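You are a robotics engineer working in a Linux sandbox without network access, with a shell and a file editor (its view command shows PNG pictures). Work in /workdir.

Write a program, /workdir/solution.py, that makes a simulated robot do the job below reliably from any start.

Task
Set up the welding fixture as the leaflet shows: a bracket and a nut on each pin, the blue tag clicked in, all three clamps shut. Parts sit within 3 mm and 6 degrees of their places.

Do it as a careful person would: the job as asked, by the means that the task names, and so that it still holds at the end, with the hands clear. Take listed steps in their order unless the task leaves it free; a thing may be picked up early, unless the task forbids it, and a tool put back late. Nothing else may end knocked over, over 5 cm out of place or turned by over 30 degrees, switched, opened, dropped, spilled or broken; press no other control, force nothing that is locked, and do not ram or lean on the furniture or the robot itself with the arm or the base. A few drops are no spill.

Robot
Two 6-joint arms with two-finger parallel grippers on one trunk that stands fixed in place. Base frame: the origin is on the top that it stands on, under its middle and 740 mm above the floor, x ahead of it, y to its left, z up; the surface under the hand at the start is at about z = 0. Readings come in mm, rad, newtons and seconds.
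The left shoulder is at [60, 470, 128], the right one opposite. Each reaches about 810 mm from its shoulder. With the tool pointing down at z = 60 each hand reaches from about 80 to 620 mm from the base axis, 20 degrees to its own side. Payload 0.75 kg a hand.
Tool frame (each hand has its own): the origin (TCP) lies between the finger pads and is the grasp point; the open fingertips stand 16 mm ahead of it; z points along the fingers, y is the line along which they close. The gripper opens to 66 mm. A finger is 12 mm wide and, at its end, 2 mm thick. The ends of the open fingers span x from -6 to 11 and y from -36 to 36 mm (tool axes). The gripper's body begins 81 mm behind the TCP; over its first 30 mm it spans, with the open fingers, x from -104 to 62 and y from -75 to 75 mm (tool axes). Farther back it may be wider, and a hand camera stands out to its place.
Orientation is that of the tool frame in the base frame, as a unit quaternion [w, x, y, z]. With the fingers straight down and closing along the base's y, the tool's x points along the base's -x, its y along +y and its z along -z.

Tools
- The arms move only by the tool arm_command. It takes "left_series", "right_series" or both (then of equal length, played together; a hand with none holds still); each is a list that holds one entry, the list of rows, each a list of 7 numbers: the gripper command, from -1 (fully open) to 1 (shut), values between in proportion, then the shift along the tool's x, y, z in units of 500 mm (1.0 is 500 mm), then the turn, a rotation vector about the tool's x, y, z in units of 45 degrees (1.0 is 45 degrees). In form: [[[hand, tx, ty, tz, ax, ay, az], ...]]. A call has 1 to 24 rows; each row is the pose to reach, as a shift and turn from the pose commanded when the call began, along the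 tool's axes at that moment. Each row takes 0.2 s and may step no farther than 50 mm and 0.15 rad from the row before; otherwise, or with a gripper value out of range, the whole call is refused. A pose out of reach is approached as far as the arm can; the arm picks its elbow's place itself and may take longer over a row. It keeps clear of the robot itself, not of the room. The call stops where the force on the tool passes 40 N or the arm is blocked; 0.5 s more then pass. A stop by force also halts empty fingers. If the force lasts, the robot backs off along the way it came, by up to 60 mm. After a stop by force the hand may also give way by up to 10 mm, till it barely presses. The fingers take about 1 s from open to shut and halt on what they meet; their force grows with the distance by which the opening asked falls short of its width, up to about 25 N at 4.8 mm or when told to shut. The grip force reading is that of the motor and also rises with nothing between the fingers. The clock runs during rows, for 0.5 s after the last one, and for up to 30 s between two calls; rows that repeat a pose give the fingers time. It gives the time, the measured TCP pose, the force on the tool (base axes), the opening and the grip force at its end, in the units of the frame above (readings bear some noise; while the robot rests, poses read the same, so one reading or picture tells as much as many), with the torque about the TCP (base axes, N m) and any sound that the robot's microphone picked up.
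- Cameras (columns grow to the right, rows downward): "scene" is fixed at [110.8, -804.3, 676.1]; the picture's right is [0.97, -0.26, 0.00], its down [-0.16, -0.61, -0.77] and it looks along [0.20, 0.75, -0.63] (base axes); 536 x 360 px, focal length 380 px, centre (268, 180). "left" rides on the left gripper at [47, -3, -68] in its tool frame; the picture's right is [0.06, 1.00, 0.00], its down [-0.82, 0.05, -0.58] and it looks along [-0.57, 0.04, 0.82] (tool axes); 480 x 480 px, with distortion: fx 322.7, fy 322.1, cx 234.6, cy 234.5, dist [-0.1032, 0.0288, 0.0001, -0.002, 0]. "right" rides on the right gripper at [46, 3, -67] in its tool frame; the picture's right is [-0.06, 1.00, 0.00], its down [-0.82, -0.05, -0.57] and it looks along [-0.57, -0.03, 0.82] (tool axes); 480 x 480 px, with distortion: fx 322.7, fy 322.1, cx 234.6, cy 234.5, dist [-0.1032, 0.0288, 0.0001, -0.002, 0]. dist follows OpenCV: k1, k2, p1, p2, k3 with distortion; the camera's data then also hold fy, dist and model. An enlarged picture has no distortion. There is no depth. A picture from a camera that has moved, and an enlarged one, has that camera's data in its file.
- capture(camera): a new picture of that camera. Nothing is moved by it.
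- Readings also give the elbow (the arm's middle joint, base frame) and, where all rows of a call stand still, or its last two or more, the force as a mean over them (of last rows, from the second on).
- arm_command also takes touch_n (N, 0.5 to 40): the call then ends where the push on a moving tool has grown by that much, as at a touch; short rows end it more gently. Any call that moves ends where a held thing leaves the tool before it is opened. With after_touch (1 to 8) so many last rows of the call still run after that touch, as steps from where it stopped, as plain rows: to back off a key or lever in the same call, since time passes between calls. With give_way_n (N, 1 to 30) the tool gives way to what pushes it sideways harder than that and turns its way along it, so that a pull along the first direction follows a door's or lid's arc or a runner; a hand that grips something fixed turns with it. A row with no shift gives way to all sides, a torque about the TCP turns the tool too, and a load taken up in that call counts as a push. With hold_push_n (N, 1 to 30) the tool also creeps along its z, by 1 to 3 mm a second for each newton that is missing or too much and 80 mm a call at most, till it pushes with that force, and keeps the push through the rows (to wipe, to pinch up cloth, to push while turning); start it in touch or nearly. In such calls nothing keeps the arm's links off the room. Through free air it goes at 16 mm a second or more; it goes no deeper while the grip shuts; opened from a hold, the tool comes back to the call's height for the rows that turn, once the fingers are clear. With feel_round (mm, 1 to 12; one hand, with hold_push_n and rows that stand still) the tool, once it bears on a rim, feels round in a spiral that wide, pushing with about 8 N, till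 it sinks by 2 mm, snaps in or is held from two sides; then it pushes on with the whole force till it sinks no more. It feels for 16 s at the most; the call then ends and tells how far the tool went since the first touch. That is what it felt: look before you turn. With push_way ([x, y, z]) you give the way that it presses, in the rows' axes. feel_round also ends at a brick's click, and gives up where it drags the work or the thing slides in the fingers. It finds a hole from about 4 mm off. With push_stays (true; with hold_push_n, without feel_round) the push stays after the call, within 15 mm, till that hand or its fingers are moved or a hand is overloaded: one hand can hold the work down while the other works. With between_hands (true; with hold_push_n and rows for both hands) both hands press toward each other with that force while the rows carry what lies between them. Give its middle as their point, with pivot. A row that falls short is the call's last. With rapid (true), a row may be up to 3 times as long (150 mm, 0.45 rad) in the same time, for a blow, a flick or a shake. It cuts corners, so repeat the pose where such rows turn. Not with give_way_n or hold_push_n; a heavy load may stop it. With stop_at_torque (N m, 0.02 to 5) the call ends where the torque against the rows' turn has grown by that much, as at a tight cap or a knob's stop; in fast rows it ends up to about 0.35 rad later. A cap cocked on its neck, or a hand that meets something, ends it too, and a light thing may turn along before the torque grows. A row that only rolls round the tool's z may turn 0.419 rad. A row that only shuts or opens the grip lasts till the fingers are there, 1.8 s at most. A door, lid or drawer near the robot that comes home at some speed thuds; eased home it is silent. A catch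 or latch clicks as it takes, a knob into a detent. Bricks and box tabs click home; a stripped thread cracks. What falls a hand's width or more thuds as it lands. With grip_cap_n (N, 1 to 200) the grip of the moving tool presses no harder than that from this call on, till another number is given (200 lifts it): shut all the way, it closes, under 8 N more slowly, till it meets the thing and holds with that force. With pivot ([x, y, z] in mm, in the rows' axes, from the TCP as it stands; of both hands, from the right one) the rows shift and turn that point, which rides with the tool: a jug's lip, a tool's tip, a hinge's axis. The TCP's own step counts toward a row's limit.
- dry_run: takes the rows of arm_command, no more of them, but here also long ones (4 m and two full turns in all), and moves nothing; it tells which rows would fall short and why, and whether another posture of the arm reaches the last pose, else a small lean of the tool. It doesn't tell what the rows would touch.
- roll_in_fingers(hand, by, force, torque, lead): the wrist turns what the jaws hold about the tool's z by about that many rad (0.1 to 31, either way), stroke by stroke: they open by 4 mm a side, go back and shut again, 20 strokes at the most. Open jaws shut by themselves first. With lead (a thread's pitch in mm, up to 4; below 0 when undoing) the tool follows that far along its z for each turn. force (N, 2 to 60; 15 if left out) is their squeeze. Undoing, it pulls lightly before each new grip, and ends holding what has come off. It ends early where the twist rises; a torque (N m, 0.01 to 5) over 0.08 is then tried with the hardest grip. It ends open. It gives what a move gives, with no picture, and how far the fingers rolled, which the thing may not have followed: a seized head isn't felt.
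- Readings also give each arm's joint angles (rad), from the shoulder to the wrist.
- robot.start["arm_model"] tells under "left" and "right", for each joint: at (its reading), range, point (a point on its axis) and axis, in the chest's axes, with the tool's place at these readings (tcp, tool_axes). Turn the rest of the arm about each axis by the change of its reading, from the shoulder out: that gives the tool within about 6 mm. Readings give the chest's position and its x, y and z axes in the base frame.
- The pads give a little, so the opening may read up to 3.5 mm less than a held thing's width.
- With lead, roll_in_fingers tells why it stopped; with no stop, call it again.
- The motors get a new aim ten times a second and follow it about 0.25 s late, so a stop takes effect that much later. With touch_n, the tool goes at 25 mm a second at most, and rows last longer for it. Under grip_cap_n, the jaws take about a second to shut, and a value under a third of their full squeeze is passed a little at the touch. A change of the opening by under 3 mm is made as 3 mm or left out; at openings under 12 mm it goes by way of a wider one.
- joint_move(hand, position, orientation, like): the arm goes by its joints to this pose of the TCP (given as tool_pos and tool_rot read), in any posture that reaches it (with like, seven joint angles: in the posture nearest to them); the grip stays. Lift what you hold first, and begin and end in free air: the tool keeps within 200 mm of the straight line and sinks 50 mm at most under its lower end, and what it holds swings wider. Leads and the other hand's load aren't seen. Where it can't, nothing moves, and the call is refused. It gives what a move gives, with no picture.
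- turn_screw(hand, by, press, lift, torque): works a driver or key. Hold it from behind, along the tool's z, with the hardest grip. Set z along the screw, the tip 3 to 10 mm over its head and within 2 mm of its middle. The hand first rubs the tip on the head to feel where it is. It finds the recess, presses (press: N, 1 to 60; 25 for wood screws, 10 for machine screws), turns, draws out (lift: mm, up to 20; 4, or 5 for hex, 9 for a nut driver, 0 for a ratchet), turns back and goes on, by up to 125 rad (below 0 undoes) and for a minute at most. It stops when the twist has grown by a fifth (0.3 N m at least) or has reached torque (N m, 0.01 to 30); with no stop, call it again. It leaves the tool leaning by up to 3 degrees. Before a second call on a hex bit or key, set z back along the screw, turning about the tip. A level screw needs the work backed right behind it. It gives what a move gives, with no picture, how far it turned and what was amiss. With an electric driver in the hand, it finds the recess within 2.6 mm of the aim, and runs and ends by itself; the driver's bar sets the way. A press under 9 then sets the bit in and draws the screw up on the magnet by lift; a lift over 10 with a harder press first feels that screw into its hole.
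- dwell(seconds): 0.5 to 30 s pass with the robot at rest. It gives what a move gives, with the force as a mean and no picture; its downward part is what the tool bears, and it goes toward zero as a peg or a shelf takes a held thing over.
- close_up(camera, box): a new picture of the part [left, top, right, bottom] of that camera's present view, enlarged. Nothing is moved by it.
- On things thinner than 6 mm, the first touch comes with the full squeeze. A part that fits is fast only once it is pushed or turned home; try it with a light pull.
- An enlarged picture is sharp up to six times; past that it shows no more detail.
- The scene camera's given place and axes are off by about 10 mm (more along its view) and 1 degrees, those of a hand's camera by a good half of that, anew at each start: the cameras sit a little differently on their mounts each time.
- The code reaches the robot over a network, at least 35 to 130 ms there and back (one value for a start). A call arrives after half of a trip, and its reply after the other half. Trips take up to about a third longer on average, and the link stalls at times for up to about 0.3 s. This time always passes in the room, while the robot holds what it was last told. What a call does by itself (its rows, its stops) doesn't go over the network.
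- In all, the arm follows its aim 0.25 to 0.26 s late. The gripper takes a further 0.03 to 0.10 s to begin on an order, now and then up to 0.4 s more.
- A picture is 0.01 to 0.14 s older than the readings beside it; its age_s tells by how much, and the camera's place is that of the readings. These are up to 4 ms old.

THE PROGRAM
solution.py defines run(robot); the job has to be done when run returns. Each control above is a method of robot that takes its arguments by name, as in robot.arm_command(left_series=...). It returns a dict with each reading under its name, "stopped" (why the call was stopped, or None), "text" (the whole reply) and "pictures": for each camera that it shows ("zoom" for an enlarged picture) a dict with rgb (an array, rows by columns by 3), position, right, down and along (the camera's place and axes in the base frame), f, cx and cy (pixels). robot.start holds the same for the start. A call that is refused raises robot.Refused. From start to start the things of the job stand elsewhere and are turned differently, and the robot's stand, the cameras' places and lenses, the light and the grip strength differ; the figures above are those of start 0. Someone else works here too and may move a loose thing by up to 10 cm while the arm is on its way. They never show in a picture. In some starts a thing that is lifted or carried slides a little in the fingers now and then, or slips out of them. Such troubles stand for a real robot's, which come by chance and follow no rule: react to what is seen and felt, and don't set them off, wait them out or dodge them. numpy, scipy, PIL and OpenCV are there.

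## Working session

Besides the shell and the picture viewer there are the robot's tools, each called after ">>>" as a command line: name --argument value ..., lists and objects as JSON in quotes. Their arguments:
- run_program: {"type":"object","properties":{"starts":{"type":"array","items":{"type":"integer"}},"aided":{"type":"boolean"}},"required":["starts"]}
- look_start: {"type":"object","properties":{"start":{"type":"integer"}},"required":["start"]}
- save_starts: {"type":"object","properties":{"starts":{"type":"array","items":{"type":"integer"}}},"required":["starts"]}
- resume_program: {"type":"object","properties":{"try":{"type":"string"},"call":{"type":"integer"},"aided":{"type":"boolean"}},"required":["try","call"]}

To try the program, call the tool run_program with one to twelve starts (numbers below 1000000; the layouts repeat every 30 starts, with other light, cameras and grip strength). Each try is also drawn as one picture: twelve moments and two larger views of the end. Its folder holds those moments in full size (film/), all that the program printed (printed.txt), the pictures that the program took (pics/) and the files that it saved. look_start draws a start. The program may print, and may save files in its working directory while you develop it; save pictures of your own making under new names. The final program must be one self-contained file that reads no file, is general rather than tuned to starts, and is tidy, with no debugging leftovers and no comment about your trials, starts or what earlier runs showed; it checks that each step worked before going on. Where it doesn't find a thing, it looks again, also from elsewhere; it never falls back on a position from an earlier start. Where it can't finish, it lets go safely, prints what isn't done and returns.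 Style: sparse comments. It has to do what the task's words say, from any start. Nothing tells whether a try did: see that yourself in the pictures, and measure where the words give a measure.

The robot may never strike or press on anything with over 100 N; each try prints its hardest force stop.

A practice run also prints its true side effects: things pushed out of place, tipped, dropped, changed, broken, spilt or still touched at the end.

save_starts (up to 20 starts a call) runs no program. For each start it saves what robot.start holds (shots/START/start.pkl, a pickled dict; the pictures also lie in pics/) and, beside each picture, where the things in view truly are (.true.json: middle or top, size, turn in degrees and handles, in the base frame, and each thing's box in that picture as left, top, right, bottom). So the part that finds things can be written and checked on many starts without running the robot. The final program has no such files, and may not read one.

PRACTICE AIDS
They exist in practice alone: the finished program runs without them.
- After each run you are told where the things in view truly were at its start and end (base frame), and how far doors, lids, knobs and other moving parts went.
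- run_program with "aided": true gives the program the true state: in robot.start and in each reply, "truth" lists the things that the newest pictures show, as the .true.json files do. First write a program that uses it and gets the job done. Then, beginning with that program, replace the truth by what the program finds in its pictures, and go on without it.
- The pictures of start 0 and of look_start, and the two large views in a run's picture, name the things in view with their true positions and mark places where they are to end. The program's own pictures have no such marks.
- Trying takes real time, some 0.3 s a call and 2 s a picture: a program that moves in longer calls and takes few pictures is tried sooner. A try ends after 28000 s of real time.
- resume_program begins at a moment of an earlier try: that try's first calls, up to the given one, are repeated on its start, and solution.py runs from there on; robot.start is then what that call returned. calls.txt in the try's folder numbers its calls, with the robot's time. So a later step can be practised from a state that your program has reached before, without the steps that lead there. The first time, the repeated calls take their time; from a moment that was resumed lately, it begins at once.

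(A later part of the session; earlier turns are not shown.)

```bash
cd /workdir; cat src/c_vision.py
```

```text
# ---------------------------------------------------------------- seeing

def camera_pose(picture):
    u, _, v = np.linalg.svd(np.array([picture["right"], picture["down"], picture["along"]]).T)
    pose = shift(*picture["position"])
    pose[:3, :3] = u @ v
    return pose


class Fit:
    """An edge fit: the pose, its information, how many edge points were in sight and the share that matched."""

    def __init__(self, pose, information=None, count=0, share=0.0):
        self.pose, self.information, self.count, self.share = pose, information, count, share


class View:
    """An undistorted picture of a hand's camera."""

    def __init__(self, picture, arm):
        self.arm = arm
        self.width = max(arm.width, arm.load.width + 2 if arm.load else 0)
        self.q = inverse(inv(arm.shoulder) @ camera_pose(picture) @ inv(arm.given_mount))
        self.focal = np.array([picture["f"], picture.get("fy", picture["f"])])
        self.middle = np.array([picture["cx"], picture["cy"]])
        self.size = np.array(picture["rgb"].shape[1::-1])
        lens = np.r_[np.c_[np.diag(self.focal), self.middle], [[0, 0, 1]]]
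        maps = cv2.initUndistortRectifyMap(lens, np.array(picture.get("dist", np.zeros(5)), float), None, lens,
                                           tuple(self.size), cv2.CV_32FC1)
        self.rgb = cv2.remap(picture["rgb"], *maps, cv2.INTER_CUBIC, borderMode=cv2.BORDER_REPLICATE)
        self.place()

    def place(self):
        self.tool = self.arm.tool_at(self.q)
        self.camera = self.tool @ self.arm.mount
        self.eye = self.camera[:3, 3]
        self.fingers = [Thing(shape, self.tool @ shift(y=side * self.width / 2)) for side, shape in FINGERS.items()]

    def blurred(self, sigma):
        return cv2.GaussianBlur(self.rgb.astype(np.float32), (0, 0), sigma)

    def project(self, pose, points):
        local = apply(inv(self.camera) @ pose, points)
        return local[..., :2] / np.maximum(local[..., 2:], 1) * self.focal + self.middle

    def on_level(self, pixels, z):
        flat = (np.asarray(pixels) - self.middle) / self.focal
        rays = np.c_[flat, np.ones(len(flat))] @ self.camera[:3, :3].T
        return self.eye + rays * ((z - self.eye[2]) / np.minimum(rays[:, 2], -0.05))[:, None]

    def in_sight(self, points, others):
        pixels = self.project(np.eye(4), points)
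        seen = ((pixels > 4) & (pixels < self.size - 5)).all(1)
        for other in self.fingers + list(others):
            seen[seen] = ~other.hides(points[seen], self.eye, 0.7)
        return seen

    def edges(self, shape, pose, others):
        points, tangents = shape.edges(apply(inv(pose), self.eye))
        world = apply(pose, points)
        lifted = world + 1.2 * (self.eye - world) / norm(self.eye - world)[:, None]
        seen = self.in_sight(lifted, others) & ~Thing(shape, pose).hides(world, self.eye, -0.25)
        return points[seen], tangents[seen]

    def normals(self, pose, points, tangents):
        pixels = self.project(pose, points)
        along = self.project(pose, points + 0.1 * tangents) - pixels
        return pixels, along[:, ::-1] * (-1, 1) / (norm(along)[:, None] + 1e-9)

    def scale(self, shape, pose):
        """Pixels per mm at the thing."""
        return self.focal[0] / norm(apply(pose, shape.centre) - self.eye)

    def scan(self, shape, pose, others, reach, turn=0.0, axis=2):
        """Best match of the edges on a grid of turns about one of the shape's axes and shifts across it."""
        points, tangents = self.edges(shape, pose, others)
        if len(points) < 8:
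            return pose
        points, tangents = (column[::len(column) // 160 + 1] for column in (points, tangents))
        scale = self.scale(shape, pose)
        step = max(1 / scale, reach / 16, 0.3)
        image = self.blurred(step * scale)
        gradient = [cv2.Sobel(image, -1, dx, 1 - dx) * step * scale / 8 for dx in (1, 0)]
        steps = np.arange(-round(reach / step), round(reach / step) + 1) * step
        shifts = np.array(list(itertools.product(steps, steps))) @ np.delete(np.eye(3), axis, 0)
        turns = min(12, math.ceil(turn * shape.radius / step / 2))
        best = (-1, pose)
        for angle in np.linspace(-turn, turn, 2 * turns + 1) if turns else [0]:
            turned = pose @ shift(*shape.centre) @ (rx, ry, rz)[axis](angle) @ shift(*-shape.centre)
            normals = self.normals(turned, points, tangents)[1].astype(np.float32)
            pixels = self.project(turned, points + shifts[:, None]).astype(np.float32)
            across = norm(sum(cv2.remap(g, pixels, None, cv2.INTER_LINEAR) * normals[:, i, None]
                              for i, g in enumerate(gradient)))
            scores = (across / (across + 8)).mean(1) * (1 - 0.1 * (norm(shifts) / reach) ** 2)
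            scores *= 1 - 0.1 * (angle / (turn or 1)) ** 2
            if scores.max() > best[0]:
                best = (scores.max(), turned @ shift(*shifts[scores.argmax()]))
        return best[1]

    def fit(self, shape, pose, others, spread, reach=2.0, start=None, about=(0, 0, 0)):
        """Draws the shape's edges onto the picture's; spread tells how far it may shift and turn about a point."""
        prior, lever = pose, np.eye(6)
        lever[:3, 3:] = np.cross(about, np.eye(3))
        stiffness = lever.T @ np.diag(1 / np.array(spread, float) ** 2) @ lever
        image, scale = self.blurred(0.7), self.scale(shape, pose)
        tolerance = max(0.8, shape.slack * scale)
        pose = pose if start is None else start
        for span in np.geomspace(max(4, reach * scale), 2 * tolerance, 6):
            points, tangents = self.edges(shape, pose, others)
            if len(points) < 8:
                return Fit(pose)
            pixels, normals = self.normals(pose, points, tangents)
            offsets, found = nearest_edges(image, pixels, normals, span)
            targets = pixels + normals * offsets[:, None]
            doubt = tolerance ** 2 * max(1, len(points) / 30)
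            for _ in range(3):
                relative = inv(self.camera) @ pose
                local = apply(relative, points)
                misses = ((self.project(pose, points) - targets) * normals).sum(1)
                pull = normals * self.focal / local[:, 2:]
                pull = np.c_[pull, -(pull * local[:, :2]).sum(1) / local[:, 2]] @ relative[:3, :3]
                slopes = np.c_[pull, np.cross(points, pull)]
                weights = found / (1 + (3 * misses / span) ** 2)
                information = slopes.T @ (slopes * weights[:, None])
                error = slopes.T @ (weights * misses) + doubt * stiffness @ to_vector(inv(prior) @ pose)
                pose = pose @ from_vector(-np.linalg.solve(information + doubt * stiffness, error))
        return Fit(pose, information, len(points), float((found & (abs(misses) < tolerance)).mean()))

    def colours(self):
        """Masks of what is not the table's teal, by the colour names of the parts."""
        r, g, b = cv2.split(self.blurred(1.0))
        teal = (g - r) / (g + r + 12)
        table = (teal > 0.1) & (teal < 0.45) & (b < 1.45 * g) & (g > 30)
        level, light = (np.median(teal[table]), np.median(g[table])) if table.sum() > 2000 else (0.25, 80)
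        plain = teal < 0.45 * level
        return {"any": plain, "white": plain & (g > light) & (r < 1.5 * b),
                "blue": (b > 1.45 * g + 4) & (b > 1.8 * r),
                "copper": (r > 1.7 * b + 6) & (r > 1.25 * g) & (g > 1.15 * b),
                "red": (r > 2.3 * g) & (r > 2 * b) & (r > 50) & (g < 1.3 * b)}

    def open_table(self, others, level=0.0):
        """Mask of the pixels whose sight reaches the level past the fingers and the given things."""
        u, v = np.meshgrid(np.arange(0, self.size[0], 4) + 1.5, np.arange(0, self.size[1], 4) + 1.5)
        points = self.on_level(np.c_[u.ravel(), v.ravel()], level + 1)
        seen = norm(points - self.eye) < 2.2 * (self.eye[2] - level)
        for other in self.fingers + list(others):
            seen[seen] = ~other.hides(points[seen], self.eye, 2.0 if other in self.fingers else 3.0)
        return cv2.resize(seen.reshape(u.shape).astype(np.uint8), tuple(self.size), interpolation=cv2.INTER_NEAREST) > 0

    def outline(self, shape, pose, size, corner=0.0, zoom=1.0):
        mask = np.zeros((size, size), np.uint8)
        for piece in shape.pieces:
            pixels = np.clip((self.project(pose, piece) - corner) * zoom, -2000, 2000)
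            cv2.fillConvexPoly(mask, cv2.convexHull(np.round(pixels * 8).astype(np.int32)), 1, shift=3)
        return mask

    def evidence(self, kind, seen):
        """For each pixel, how well it suits the inside and the surroundings of a thing of this kind."""
        own, other = self.colours[kind.colour], self.colours["any"]
        inside = np.select([own, other], [1, 0.3], -1)
        outside = 1 - 2 * (own if kind.colour in ("blue", "copper") else other)
        return np.float32(inside * seen), np.float32(outside * seen)

    def detect(self, kinds, others, level=0.0):
        """Score, kind and pose of each thing that rests on the level."""
        seen, found = self.open_table(others, level), []
        scale, claimed = self.focal[0] / (self.eye[2] - level), np.zeros(seen.shape, np.uint8)
        for colour in ("blue", "copper", "any"):
            group = [kind for kind in kinds if kind.colour.replace("white", "any") == colour]
            for _ in range(8 if group else 0):
                size = max(3, round(0.5 * scale * min(kind.width for kind in group)))
                dense = cv2.blur(np.float32(self.colours[colour] & seen & (claimed == 0)), (size, size))
                if dense.max() < 0.7:
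                    break
                blobs = cv2.connectedComponents(np.uint8(dense > dense.max() - 0.1))[1]
                blob = blobs == blobs.flat[dense.argmax()]
                pixels = np.argwhere(blob)[:, ::-1]
                seed = pixels[norm(pixels - pixels.mean(0)).argmin()]
                score, kind, pose = max((self.explain(kind, rest, seed, level, seen)
                                         for kind in group for rest in kind.rests), key=lambda entry: entry[0])
                if score > 0.3:
                    found.append((score, kind, pose))
                    blob = self.outline(kind.shape, pose, len(seen))
                    cv2.circle(blob, seed.tolist(), size, 1, -1)
                claimed |= cv2.dilate(np.uint8(blob), np.ones((size + 2, size + 2)))
        return found

    def explain(self, kind, rest, pixel, level, seen):
        """The best match of a kind, lying in the given way, with the blob at the pixel."""
        evidence, centre = self.evidence(kind, seen), apply(rest, kind.shape.centre)
        upright = rest[2, 2] > 0.9
        period = kind.period if upright else 2 * math.pi
        at = self.on_level([pixel], level + centre[2])[0]
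        pose = shift(*at - centre) @ rest
        for turns, slack in ((np.arange(0, period + 0.01, 0.2), 0.7 * kind.shape.radius),
                             (np.linspace(-0.15, 0.15, 7) if period else [0], 6)):
            at = apply(pose, kind.shape.centre)
            score, pose = self.match(kind.shape, [shift(*at) @ rz(a) @ shift(*-at) @ pose for a in turns], evidence, slack)
        body = self.outline(kind.shape, pose, len(seen))
        rim = 2 * math.ceil(7 * self.focal[0] / norm(self.eye - at)) + 1
        share = seen[cv2.dilate(body, np.ones((rim, rim))) > 0].sum() / max(cv2.dilate(body, np.ones((rim, rim))).sum(), 1)
        return score / (0.4 + 0.6 * share) - 0.02 * (not upright), kind, pose

    def match(self, shape, poses, evidence, slack):
        """The pose, shifted by up to slack, whose outline is filled with the colour and has none around it."""
        centre = apply(poses[0], shape.centre)
        middle = self.project(np.eye(4), centre)
        scale = self.focal[0] / max(apply(inv(self.camera), centre)[2], 40)
        zoom = min(1.0, 36 / (shape.radius * scale))
        half, slide, rim = (math.ceil(length * scale * zoom) for length in (1.35 * shape.radius + 8, slack, 7))
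        cut = np.c_[np.eye(2) * zoom, half + slide - middle * zoom]
        images = [cv2.warpAffine(image, cut, (2 * (half + slide) + 1,) * 2) for image in evidence]
        best = (-9, poses[0])
        for pose in poses:
            body = self.outline(shape, pose, 2 * half + 1, middle - half / zoom, zoom)
            around = cv2.dilate(body, cv2.getStructuringElement(cv2.MORPH_ELLIPSE, (2 * rim + 1,) * 2)) - body
            scores = sum(cv2.matchTemplate(image, np.float32(mask), cv2.TM_CCORR) / max(int(mask.sum()), 1)
                         for image, mask in zip(images, (body, around))) / 2
            _, score, _, place = cv2.minMaxLoc(scores)
            if score > best[0]:
                pixel = middle + (np.array(place) - slide) / zoom
                best = (score, shift(*self.on_level([pixel], centre[2])[0] - centre) @ pose)
        return best

    def locate(self, thing, others, reach, turn=0.12):
        """Fits a thing that rests near its pose."""
        kind, pose = thing.kind, thing.pose
        upright = pose[2, 2] > 0.9
        if upright:
            pose = self.scan(kind.shape, pose, others, reach, turn if kind.period else 0)
        spread = (5, 5, 0.4, 0.003, 0.003, 0.1 if kind.period else 1e-4) if upright else (3, 3, 3, 0.1, 0.1, 0.02)
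        return self.fit(kind.shape, pose, others, spread)

    def filled(self, kind, pose, others):
        """The share of a thing's surface in sight that has its colour."""
        points = apply(pose, kind.shape.centre + 0.85 * (kind.cloud - kind.shape.centre))
        lifted = points + 4 * (self.eye - points) / norm(self.eye - points)[:, None]
        u, v = np.round(self.project(np.eye(4), points[self.in_sight(lifted, others)])).astype(int).T
        return self.colours[kind.colour][v, u].sum() / max(len(u), 5)


def nearest_edges(image, pixels, normals, reach):
    """Offset along each normal to the strongest near edge, and whether there is one."""
    steps = np.arange(-reach - 1, reach + 1.01, 0.5)
    across = pixels[:, None] + steps[:, None] * normals[:, None]
    along = (normals[:, ::-1] * (-1, 1))[:, None]
    profiles = sum(cv2.remap(image, (across + k * along).astype(np.float32), None, cv2.INTER_LINEAR,
                             borderMode=cv2.BORDER_REPLICATE) for k in (-1, 0, 1)) / 3
    slopes = norm(np.gradient(profiles, steps, axis=1)) / math.sqrt(3)
    before, here, after = slopes[:, :-2], slopes[:, 1:-1], slopes[:, 2:]
    peaks = np.where((here >= before) & (here > after), here, 0)
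    best = np.arange(len(pixels)), np.argmax(peaks * np.exp(-(steps[1:-1] / reach) ** 2), axis=1)
    bend = np.minimum(before[best] - 2 * here[best] + after[best], -1e-6)
    offsets = steps[1:-1][best[1]] + np.clip(0.25 * (before[best] - after[best]) / bend, -0.5, 0.5)
    return offsets, peaks[best] > 1.5 + 0.006 * profiles.mean((1, 2))


def find_plate(views):
    """Rough pose of the plate: a rectangle that is not table, with three red handles behind it."""
    cell = 4
    grid = np.stack(np.meshgrid(np.arange(-100, 750, cell), np.arange(-450, 450, cell), indexing="ij"), -1)
    solid, handles = np.zeros((2, *grid.shape[:2]), np.float32)
    for view in views:
        colours, seen = view.colours, view.open_table([])
        for image, z, total in ((colours["any"] * 2 - 1, TOP, solid), (colours["red"], PIVOT_Z, handles)):
            pixels = view.project(shift(z=z), np.dstack([grid, np.zeros(grid.shape[:2])])).astype(np.float32)
            total += cv2.remap((image * seen).astype(np.float32), pixels, None, cv2.INTER_LINEAR)
    solid, handles = np.clip(solid, -1, 1), cv2.dilate(np.clip(handles, 0, 1), np.ones((5, 5)))
    window = np.stack(np.meshgrid(*[np.arange(-65, 66) * cell] * 2, indexing="ij"), -1)
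    found = []
    for yaw in np.radians(np.arange(-40, 41, 2)):
        x, y = np.moveaxis(window @ rz(yaw)[:2, :2], -1, 0)
        out = np.maximum(abs(x - 35) - 120, abs(y) - 160)
        body = np.select([out < -30, out < 0, (out < 25) & (x < 150)], [0.4, 1, -1])
        grips = (abs(x - PIVOT_X - 50) < 28) & (abs((y + 50) % 100 - 50) < 8) & (abs(y) < 120)
        scores = sum(cv2.filter2D(image, -1, (weight * mask / abs(mask).sum()).astype(np.float32), borderType=0)
                     for image, mask, weight in ((solid, body, 1), (handles, grips, 0.3)))
        found.append((scores.max(), yaw, *grid.reshape(-1, 2)[scores.argmax()]))
    _, yaw, x, y = max(found)
    return shift(x, y) @ rz(yaw)




def find_leaflet(views, others):
    """Pose of the leaflet that leans behind the plate: light inside its border and not beyond it."""
    slope = np.array([191, 0, 263]) / 325
    up, across = np.arange(10, 200, 20), np.arange(-200, 201, 20)
    border = [[a * slope + (0, side * (210 + out), 2) for a in up for side in (-1, 1)]
              + [(0, y, 2) - out * slope * (1, 1, out < 0) for y in across] for out in (-5, 5)]
    shifts = np.array(list(itertools.product(np.arange(190, 310, 4), np.arange(-180, 181, 5), [0])))
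    lights = [cv2.blur(np.float32((view.colours["white"] * 2 - 1) * view.open_table(others)), (5, 5)) for view in views]
    found = []
    for yaw in np.radians(np.arange(-9, 9.1, 1.5)):
        scores = 0
        for view, light in zip(views, lights):
            for points, sign in zip(border, (1, -1)):
                pixels = view.project(np.eye(4), apply(rz(yaw), points) + shifts[:, None])
                scores += sign * cv2.remap(light, np.float32(pixels), None, cv2.INTER_LINEAR).sum(1)
        found.append((scores.max(), yaw, *shifts[scores.argmax()]))
    _, yaw, x, y, _ = max(found)
    return shift(x, y) @ rz(yaw)
```

```bash
cd /workdir; cat src/d_arm.py src/e_cell.py
```

```text
# ---------------------------------------------------------------- one arm

WIDEST = 66.0
# The soft joints trail their command: by sag and friction per N m of load, and by friction without load.
SAG = np.array([0, 3.0, 1.9, 0, 0, 0]) / 1000
LOAD_FRICTION = np.array([0, 2.0, 1.1, 0, 0, 0]) / 1000
FRICTION = np.array([2.0, 2.5, 2.5, 2.5, 3.5, 3.0]) / 1000
# Calibration: joint offsets, the camera's seat on its mount, the shoulder's place.
CALIBRATION_SPREAD = np.array([0.1, 0.02, 0.02, 0.04, 0.04, 0.04, 6, 6, 6, 0.01, 0.01, 0.01, 30, 30, 3])


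class Arm:
    """Joint values are the motors' readings; poses are true ones, through the calibration."""

    def __init__(self, robot, side):
        self.robot, self.side = robot, side
        self.sign = 1 if side == "left" else -1
        self.joint_signs = np.array([-1, 1, 1, -1, 1, -1]) if side == "left" else np.ones(6)
        self.shoulder = shift(60, 470 * self.sign, 128)
        self.heard = []
        self.note(robot.start)
        self.lens = robot.start["pictures"][side]
        self.given_mount = inv(self.shoulder @ forward(self.q)) @ camera_pose(self.lens)
        self.base_frame, self.sightings = np.eye(4), []
        self.set_calibration(np.zeros(15))
        self.opening, self.aim = WIDEST, self.q
        self.lean, self.bias = np.zeros(6), np.zeros(6)
        self.command = self.shoulder @ forward(self.q)
        self.load, self.berth = None, None
        self.synced = False

    def note(self, reply):
        self.reply, self.width = reply, reply[self.side + "_gripper_width"]
        self.force = np.array(reply.get(self.side + "_mean force", reply[self.side + "_wrist_force"]))
        self.heard += [line for line in reply["text"].splitlines() if line.startswith("heard")]
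        q = np.delete(reply[self.side + "_joint angles"], 2) * self.joint_signs
        pose = forward(q)
        pose[:3, 3] = reply[self.side + "_tool_pos"] - self.shoulder[:3, 3]
        finer = inverse(pose)
        self.q = finer if finer is not None and abs(finer - q).max() < 0.01 else q

    def set_calibration(self, values):
        self.calibration, self.offsets = values, values[:6]
        self.mount = from_vector(values[6:12]) @ self.given_mount
        self.root = shift(*values[12:]) @ self.base_frame @ self.shoulder

    def calibrate(self):
        """Fits the calibration to all sightings of the plate; returns how many agree with it."""
        def misses(values):
            self.set_calibration(values)
            return np.array([weight @ to_vector(camera @ inv(self.tool_at(q) @ self.mount))
                             for q, camera, weight in self.sightings])

        values = self.calibration
        for turn in range(8):
            miss = misses(values)
            slopes = np.stack([(misses(values + step) - miss) / 1e-4 for step in np.eye(15) * 1e-4], -1)
            squares = (miss ** 2).sum(1)
            weights = 1 / (1 + squares / max(15, 2 * np.median(squares))) ** 2 if turn > 2 else np.ones(len(miss))
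            normal = np.einsum("nij,n,nik->jk", slopes, weights, slopes) + np.diag(CALIBRATION_SPREAD ** -2)
            values = values - np.linalg.solve(
                normal, np.einsum("nij,n,ni->j", slopes, weights, miss) + values / CALIBRATION_SPREAD ** 2)
        return int(((misses(values) ** 2).sum(1) < 40).sum())

    def sight_plate(self, view, fit):
        scatter = np.linalg.inv(fit.information + 1e-6 * np.eye(6)) * 0.3 + np.diag([0.25] * 3 + [0.001] * 3) ** 2
        self.sightings.append((view.q, inv(fit.pose) @ view.camera, np.linalg.cholesky(np.linalg.inv(scatter)).T))

    def tool_at(self, q):
        return self.root @ forward(q + self.offsets)

    @property
    def tool(self):
        return self.tool_at(self.q)

    def solve(self, pose, slack=0.0):
        q = inverse(inv(self.root) @ pose)
        if q is None:
            return None
        q -= self.offsets
        return q if ((q > LOWEST - slack) & (q < HIGHEST + slack / 3)).all() else None

    def look(self, points=None, margin=0.0):
        """A picture, enlarged to the points and a margin round them if they are given."""
        if points is not None:
            local = apply(inv(self.tool @ self.mount), points)
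            depth, lens = np.maximum(local[:, 2:], 20), self.lens
            flat = np.clip(np.r_[(local[:, :2] - margin) / depth, (local[:, :2] + margin) / depth], -0.9, 0.9)
            flat *= 1 + lens["dist"][0] * (flat ** 2).sum(1, keepdims=True)
            size = len(lens["rgb"])
            pixels = np.clip(flat * lens["f"] + (lens["cx"], lens["cy"]), 0, size)
            side = max(size // 5, int(np.ptp(pixels, axis=0).max()))
            if side < 0.8 * size:
                left, top = np.clip((pixels.min(0) + pixels.max(0) - side) / 2, 0, size - side).astype(int).tolist()
                reply = self.robot.close_up(camera=self.side, box=[left, top, left + side, top + side])
                return View(reply["pictures"]["zoom"], self)
        return View(self.robot.capture(camera=self.side)["pictures"][self.side], self)

    def sync(self):
        """Makes the commanded pose known again after a stop; the hand must be in free air."""
        if not self.synced:
            x, y, z, w = Rotation.from_matrix(self.command[:3, :3]).as_quat()
            self.note(self.robot.joint_move(hand=self.side, position=self.command[:3, 3].tolist(),
                                            orientation=[w, x, y, z], like=self.reply[self.side + "_joint angles"]))
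            self.synced = True

    def commands(self, path):
        for q in path:
            self.lean = np.clip(self.lean + (q - self.aim) / 0.002, -1, 1)
            self.aim = q
            load = weight_torques(q)
            yield self.shoulder @ forward(q + self.bias - SAG * load + self.lean * (FRICTION + LOAD_FRICTION * abs(load)))

    def series(self, poses):
        moves = [to_vector(inv(self.command) @ pose) / np.repeat([500, math.pi / 4], 3) for pose in poses]
        return {self.side + "_series": [[[1 - 2 * self.opening / WIDEST, *move.tolist()] for move in moves]]}

    def allows(self, path):
        """Whether the robot's own guard lets the hand go this way close to the arm's foot, with some to spare."""
        poses = [forward(q) for q in [*np.linspace(self.aim, path[0], 5)[1:-1], *path]]
        poses = [self.shoulder @ shift(*-4 * pose[:2, 3] / norm(pose[:2, 3]), -3) @ pose for pose in poses]
        short = re.search(r"fall short: row ([\d, ]+)", self.robot.dry_run(**self.series(poses))["text"])
        return not short or int(short[1].split(",")[-1]) <= 3

    def send(self, poses, **options):
        """Plays commanded poses as rows; returns why the arm stopped, if it did."""
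        steps, last = [], self.command
        for pose in poses:
            move = to_vector(inv(last) @ pose)
            count = max(1, math.ceil(max(norm(move[:3]) / 48, norm(move[3:]) / 0.145)))
            steps += [last @ from_vector(move * (i + 1) / count) for i in range(count)]
            last = pose
        while steps:
            chunk, steps = steps[:24], steps[24:]
            self.note(self.robot.arm_command(**self.series(chunk), **options))
            self.command = chunk[-1]
            stop = self.reply["stopped"] or ("hand out of reach" in self.reply["text"] and "a pose is out of reach")
            if stop:
                self.command, self.aim, self.synced = self.shoulder @ forward(self.q), self.q, False
                return stop
        return None

    def follow(self, path, hold=2, **options):
        return self.send(list(self.commands(list(path) + [path[-1]] * hold)), **options)

    def line(self, goals, step):
        """Joint values along straight lines from the present aim through the goals."""
        path = []
        for start, goal in zip([self.tool_at(self.aim), *goals], goals):
            move = to_vector(inv(start) @ goal)
            count = max(1, math.ceil(max(norm(move[:3]) / step, norm(move[3:]) / 0.06)))
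            path += [self.solve(start @ from_vector(move * (i + 1) / count), slack=0.12) for i in range(count)]
        if any(q is None for q in path):
            raise Failed("a pose is out of reach")
        return path

    def slide(self, *goals, step=8.0, hold=2, **options):
        stop = self.follow(self.line(goals, step), hold, **options)
        if stop:
            raise Failed(stop)

    def learn(self, gain=1.0):
        """Takes what the arm falls short of its aim into the next commands."""
        self.bias = np.clip(self.bias + gain * (self.aim - self.q), -0.03, 0.03)

    def land(self, near, goal, tolerance):
        """Comes to the goal from a pose near it, again while it ends too far off; tells whether it got there."""
        for attempt in range(4):
            if attempt:
                self.learn(0.6)
            self.slide(near, *[near] * bool(attempt), goal, step=4, hold=3, touch_n=15)
            miss = norm(self.tool[:3, 3] - goal[:3, 3])
            if miss < tolerance or miss > 7:
                break
        return miss < 2 * tolerance

    def grip(self, opening):
        self.opening = float(np.clip(opening, 0, WIDEST))
        self.send([self.command] * 2)

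    def body(self, q, opening):
        """Points on the hand and the forearm, and the room that each needs."""
        frames = links(q + self.offsets)
        hand = np.concatenate([BODY_CLOUD] + [cloud + (0, side * opening / 2, 0) for side, cloud in FINGER_CLOUDS.items()])
        forearm = apply(self.root @ frames[1], np.outer(np.linspace(0, FOREARM, 11), (1, 0, 0)))
        return (np.r_[apply(self.tool_at(q), hand), forearm],
                np.r_[np.clip((8 - hand[:, 2]) / 20, 0, 4), np.full(len(forearm), 40)])

    def gaps(self, q, opening, things):
        """Spare room between the arm and the table, its own upper arm, the guarded zone round its foot and each thing."""
        points, needed = self.body(q, opening)
        elbow = apply(self.root @ links(q + self.offsets)[0], ELBOW) - self.root[:3, 3]
        hand = points[:-11] - self.root[:3, 3]
        own = norm(hand - np.clip(hand @ elbow / UPPER_ARM ** 2, 0, 1)[:, None] * elbow).min() - 55
        return np.r_[(points[:, 2] - needed).min(), own, gaps([Thing(ARM_ZONE, shift(*self.root[:2, 3]))] + things, points, needed)]


# ---------------------------------------------------------------- the work cell

def reach_cost(q):
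    """Grows as the arm nears its full stretch or a joint's end."""
    return (np.clip(1 - np.minimum(q - LOWEST, HIGHEST - q) / 0.3, 0, 1) ** 2).sum()


class Cell:
    """Both arms, what stands around them, and the ways between."""

    def __init__(self, robot):
        self.arms = [Arm(robot, "right"), Arm(robot, "left")]
        self.fixed, self.loose, self.levers = [], [], []
        self.plate = Thing(PLATE, np.eye(4))
        self.active = None
        self.chance = np.random.default_rng(0)

    def things(self, *without):
        held = [arm.load.part for arm in self.arms if arm.load]
        return [thing for thing in self.fixed + self.loose if thing not in without and thing not in held]

    def room(self, arm, q, things):
        least = arm.gaps(q, max(arm.opening, arm.width), things).min()
        if arm.load:
            points = apply(arm.tool_at(q) @ arm.load.seat, arm.load.part.kind.cloud)
            least = min(least, points[:, 2].min(), *gaps(things, points))
        return least

    def sweep(self, arm, corners):
        """Joint values, one for each row, along straight legs in joint space."""
        dense = np.concatenate([np.linspace(a, b, 13)[1:] for a, b in zip(corners, corners[1:])])
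        dense = np.r_[[corners[0]], dense]
        poses = [forward(q) for q in dense]
        moves = np.array([to_vector(inv(a) @ b) for a, b in zip(poses, poses[1:])])
        stride = 22 if arm.load else 32
        along = np.r_[0, np.cumsum(np.maximum(norm(moves[:, :3]) / stride, norm(moves[:, 3:]) / 0.125) + 1e-6)]
        steps = np.full(math.ceil(along[-1]) + 2, 1.0)
        steps[[0, -2, -1]] = 0.5, 0.6, 0.3
        at = np.cumsum(steps) / steps.sum() * along[-1]
        return np.array([np.interp(at, along, column) for column in dense.T]).T

    def route(self, arm, goal):
        """A free way to the goal: straight if it can be, else up and over, else by a detour."""
        things, start = self.things() + [Thing(CLUTTER, np.eye(4))], arm.aim
        ends = [(arm.tool_at(q)[:3, 3], self.room(arm, q, things)) for q in (start, goal)]

        def free(corners, wanted):
            path = self.sweep(arm, corners)
            path = np.r_[path, (path + np.r_[corners[:1], path[:-1]]) / 2]
            for q in self.chance.permutation(path):
                at = arm.tool_at(q)[:3, 3]
                if self.room(arm, q, things) < min([wanted] + [room - 2 + norm(at - end) / 8 for end, room in ends]):
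                    return False
            return True

        def raised(q, height):
            pose = arm.tool_at(q)
            pose[2, 3] = max(pose[2, 3], height)
            toward = arm.root[:2, 3] - pose[:2, 3]
            found = (arm.solve(shift(*toward / norm(toward) * back) @ pose) for back in range(0, 200, 20))
            return next((q for q in found if q is not None), q)

        for height in (0, 110, 140, 180, 220, 260):
            corners = [start, raised(start, height), raised(goal, height), goal]
            if free(corners, 18):
                return self.sweep(arm, corners)
        return self.sweep(arm, self.detour(start, goal, free))

    def detour(self, start, goal, free):
        """Grows trees of free joint values from both ends until they meet."""
        trees, weights = [[[start]], [[goal]]], np.array([1, 1, 0.7, 0.5, 0.5, 0.25])
        for turn in range(1200):
            own, other, wanted = trees[turn % 2], trees[1 - turn % 2], 15 if turn < 400 else 8
            aim = own[self.chance.integers(len(own))][-1] + self.chance.normal(size=6) * self.chance.uniform(0.02, 0.3) / weights
            aim = np.clip(aim, LOWEST, HIGHEST)
            branch = min(own, key=lambda branch: norm((branch[-1] - aim) * weights))
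            if free([branch[-1], aim], wanted):
                own.append(branch + [aim])
                nearest = min(other, key=lambda branch: norm((branch[-1] - aim) * weights))
                if free([aim, nearest[-1]], wanted):
                    corners = (own[-1] + nearest[::-1])[::-1 if turn % 2 else 1]
                    for i in range(len(corners) - 2, 0, -1):
                        if free([corners[i - 1], corners[i + 1]], wanted):
                            del corners[i]
                    return corners
        raise Failed("no free way")

    def travel(self, arm, goal):
        if self.active not in (None, arm):
            self.park(self.active)
        self.active = arm
        path = self.route(arm, goal)
        arm.bias *= 0.5
        stop = arm.follow(path)
        if stop:
            raise Failed(stop)
        arm.sync()

    def park(self, arm):
        self.travel(arm, inverse(shift(210, -20 * arm.sign, 150) @ pointing_down()))
        self.active = None

    def viewpoint(self, arm, point, distance, turn, roll=0.0):
        """Joint values from which the camera has the point a little above the middle of its picture."""
        pose = turn @ rx(roll)
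        pose[:3, 3] = point - apply(pose, arm.mount[:3, 3] + distance * np.array([-0.42, 0, 0.91]))
        return arm.solve(pose)

    def look_at(self, arm, point, distance, side=None, without=()):
        """Takes a picture of the point from as steep a free place as the arm reaches, if wanted from one side."""
        things, options = self.things(*without), []
        for yaw, pitch in itertools.product(np.arange(24) * math.pi / 12, (-0.45, -0.3, -0.15, 0, 0.15, 0.3)):
            q = self.viewpoint(arm, point, distance, pointing_down(yaw, pitch))
            if q is not None:
                cost = 4 * (pitch + 0.45) ** 2 + reach_cost(q) + 0.1 * abs(q - arm.aim).max()
                if side is not None:
                    cost = 4 * pitch ** 2 + reach_cost(q) - math.cos(yaw - side)
                options.append((cost, q))
        for _, q in sorted(options, key=lambda option: option[0]):
            eye = (arm.tool_at(q) @ arm.mount)[:3, 3]
            if (self.room(arm, q, self.things() + [Thing(MAST_ZONE, self.mast.pose)]) >= 15
                    and not any(thing.hides([point], eye)[0] for thing in things)):
                self.travel(arm, q)
                return arm.look()
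        return None

    def find_fixture(self):
        """Finds the plate, and by looking at it calibrates both arms."""
        for arm in self.arms[::-1]:
            arm.sync()
            self.park(arm)
        for pitch in (-0.1, 0.2):
            views = []
            for arm in self.arms:
                for x, y, yaw in ((250, 200, 0.5), (240, 130, 1.1)):
                    self.travel(arm, arm.solve(shift(x, y * arm.sign, 300) @ pointing_down(-yaw * arm.sign, pitch)))
                    views.append(arm.look())
            self.set_base(inv(find_plate(views)))
            if all(self.calibrate(arm) for arm in self.arms[::-1]):
                return
            for arm in self.arms:
                arm.base_frame, arm.sightings, self.fixed = np.eye(4), [], []
                arm.set_calibration(np.zeros(15))
        raise Failed("the fixture was not found")

    def set_base(self, base):
        self.levers = [Thing(LEVER, shift(PIVOT_X, y, PIVOT_Z)) for y in STATIONS]
        self.leaflet = Thing(LEAFLET, shift(PIVOT_X + 115))
        self.mast, self.feet = Thing(MAST, base), []
        for arm in self.arms:
            arm.base_frame = base
            arm.set_calibration(arm.calibration)
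            self.feet.append(Thing(ARM_FOOT, shift(*arm.root[:2, 3])))
        self.fixed = ([self.plate, self.leaflet, self.mast] + self.feet + self.levers
                      + [Thing(CLAMP_FOOT, shift(PIVOT_X, y)) for y in STATIONS])

    def calibrate(self, arm):
        agreed, seen_from = 0, []
        for _ in range(24):
            options = []
            for _ in range(2000):
                x, y, distance, yaw, pitch, roll = self.chance.uniform(
                    (-30, -100, 170, -math.pi, -0.45, -0.25), (50, 100, 330, math.pi, 0.4, 0.25))
                if agreed < 2:
                    x, y, distance, pitch = 20, y / 3, distance / 4 + 260, pitch / 2
                q = self.viewpoint(arm, np.array([x, y, TOP]), distance, pointing_down(yaw, pitch), roll)
                if q is not None and arm.tool_at(q)[2, 3] > (200 if agreed < 2 else 120) and reach_cost(q) < 0.5:
                    options.append(q)
                if len(options) == 25:
                    break
            options.sort(key=lambda q: -min([norm((q - p) * (2, 2, 1.5, 1.5, 1.5, 0.6)) for p in seen_from] or [0]))
            q = next((q for q in options if self.room(arm, q, self.things()) >= ROOMY
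                      and self.room(arm, q, [Thing(t.shape, shift(z=30) @ t.pose) for t in self.fixed]) >= ROOMY), None)
            if q is None:
                continue
            seen_from.append(q)
            self.travel(arm, q)
            view, others = arm.look(), self.things(self.plate)
            pose = view.scan(PLATE, np.eye(4), others, *((48, 0.12) if agreed < 3 else (16, 0.04)))
            fit = view.fit(PLATE, pose, others, [40] * 3 + [0.2] * 3, reach=8)
            if fit.count > 80 and fit.share > 0.7:
                arm.sight_plate(view, fit)
                agreed = arm.calibrate()
            if agreed >= 11:
                break
        self.feet[self.arms.index(arm)].pose = shift(*arm.root[:2, 3])
        self.mast.pose = shift(*np.mean([foot.pose[:2, 3] for foot in self.feet], 0))
        return agreed >= 7
```

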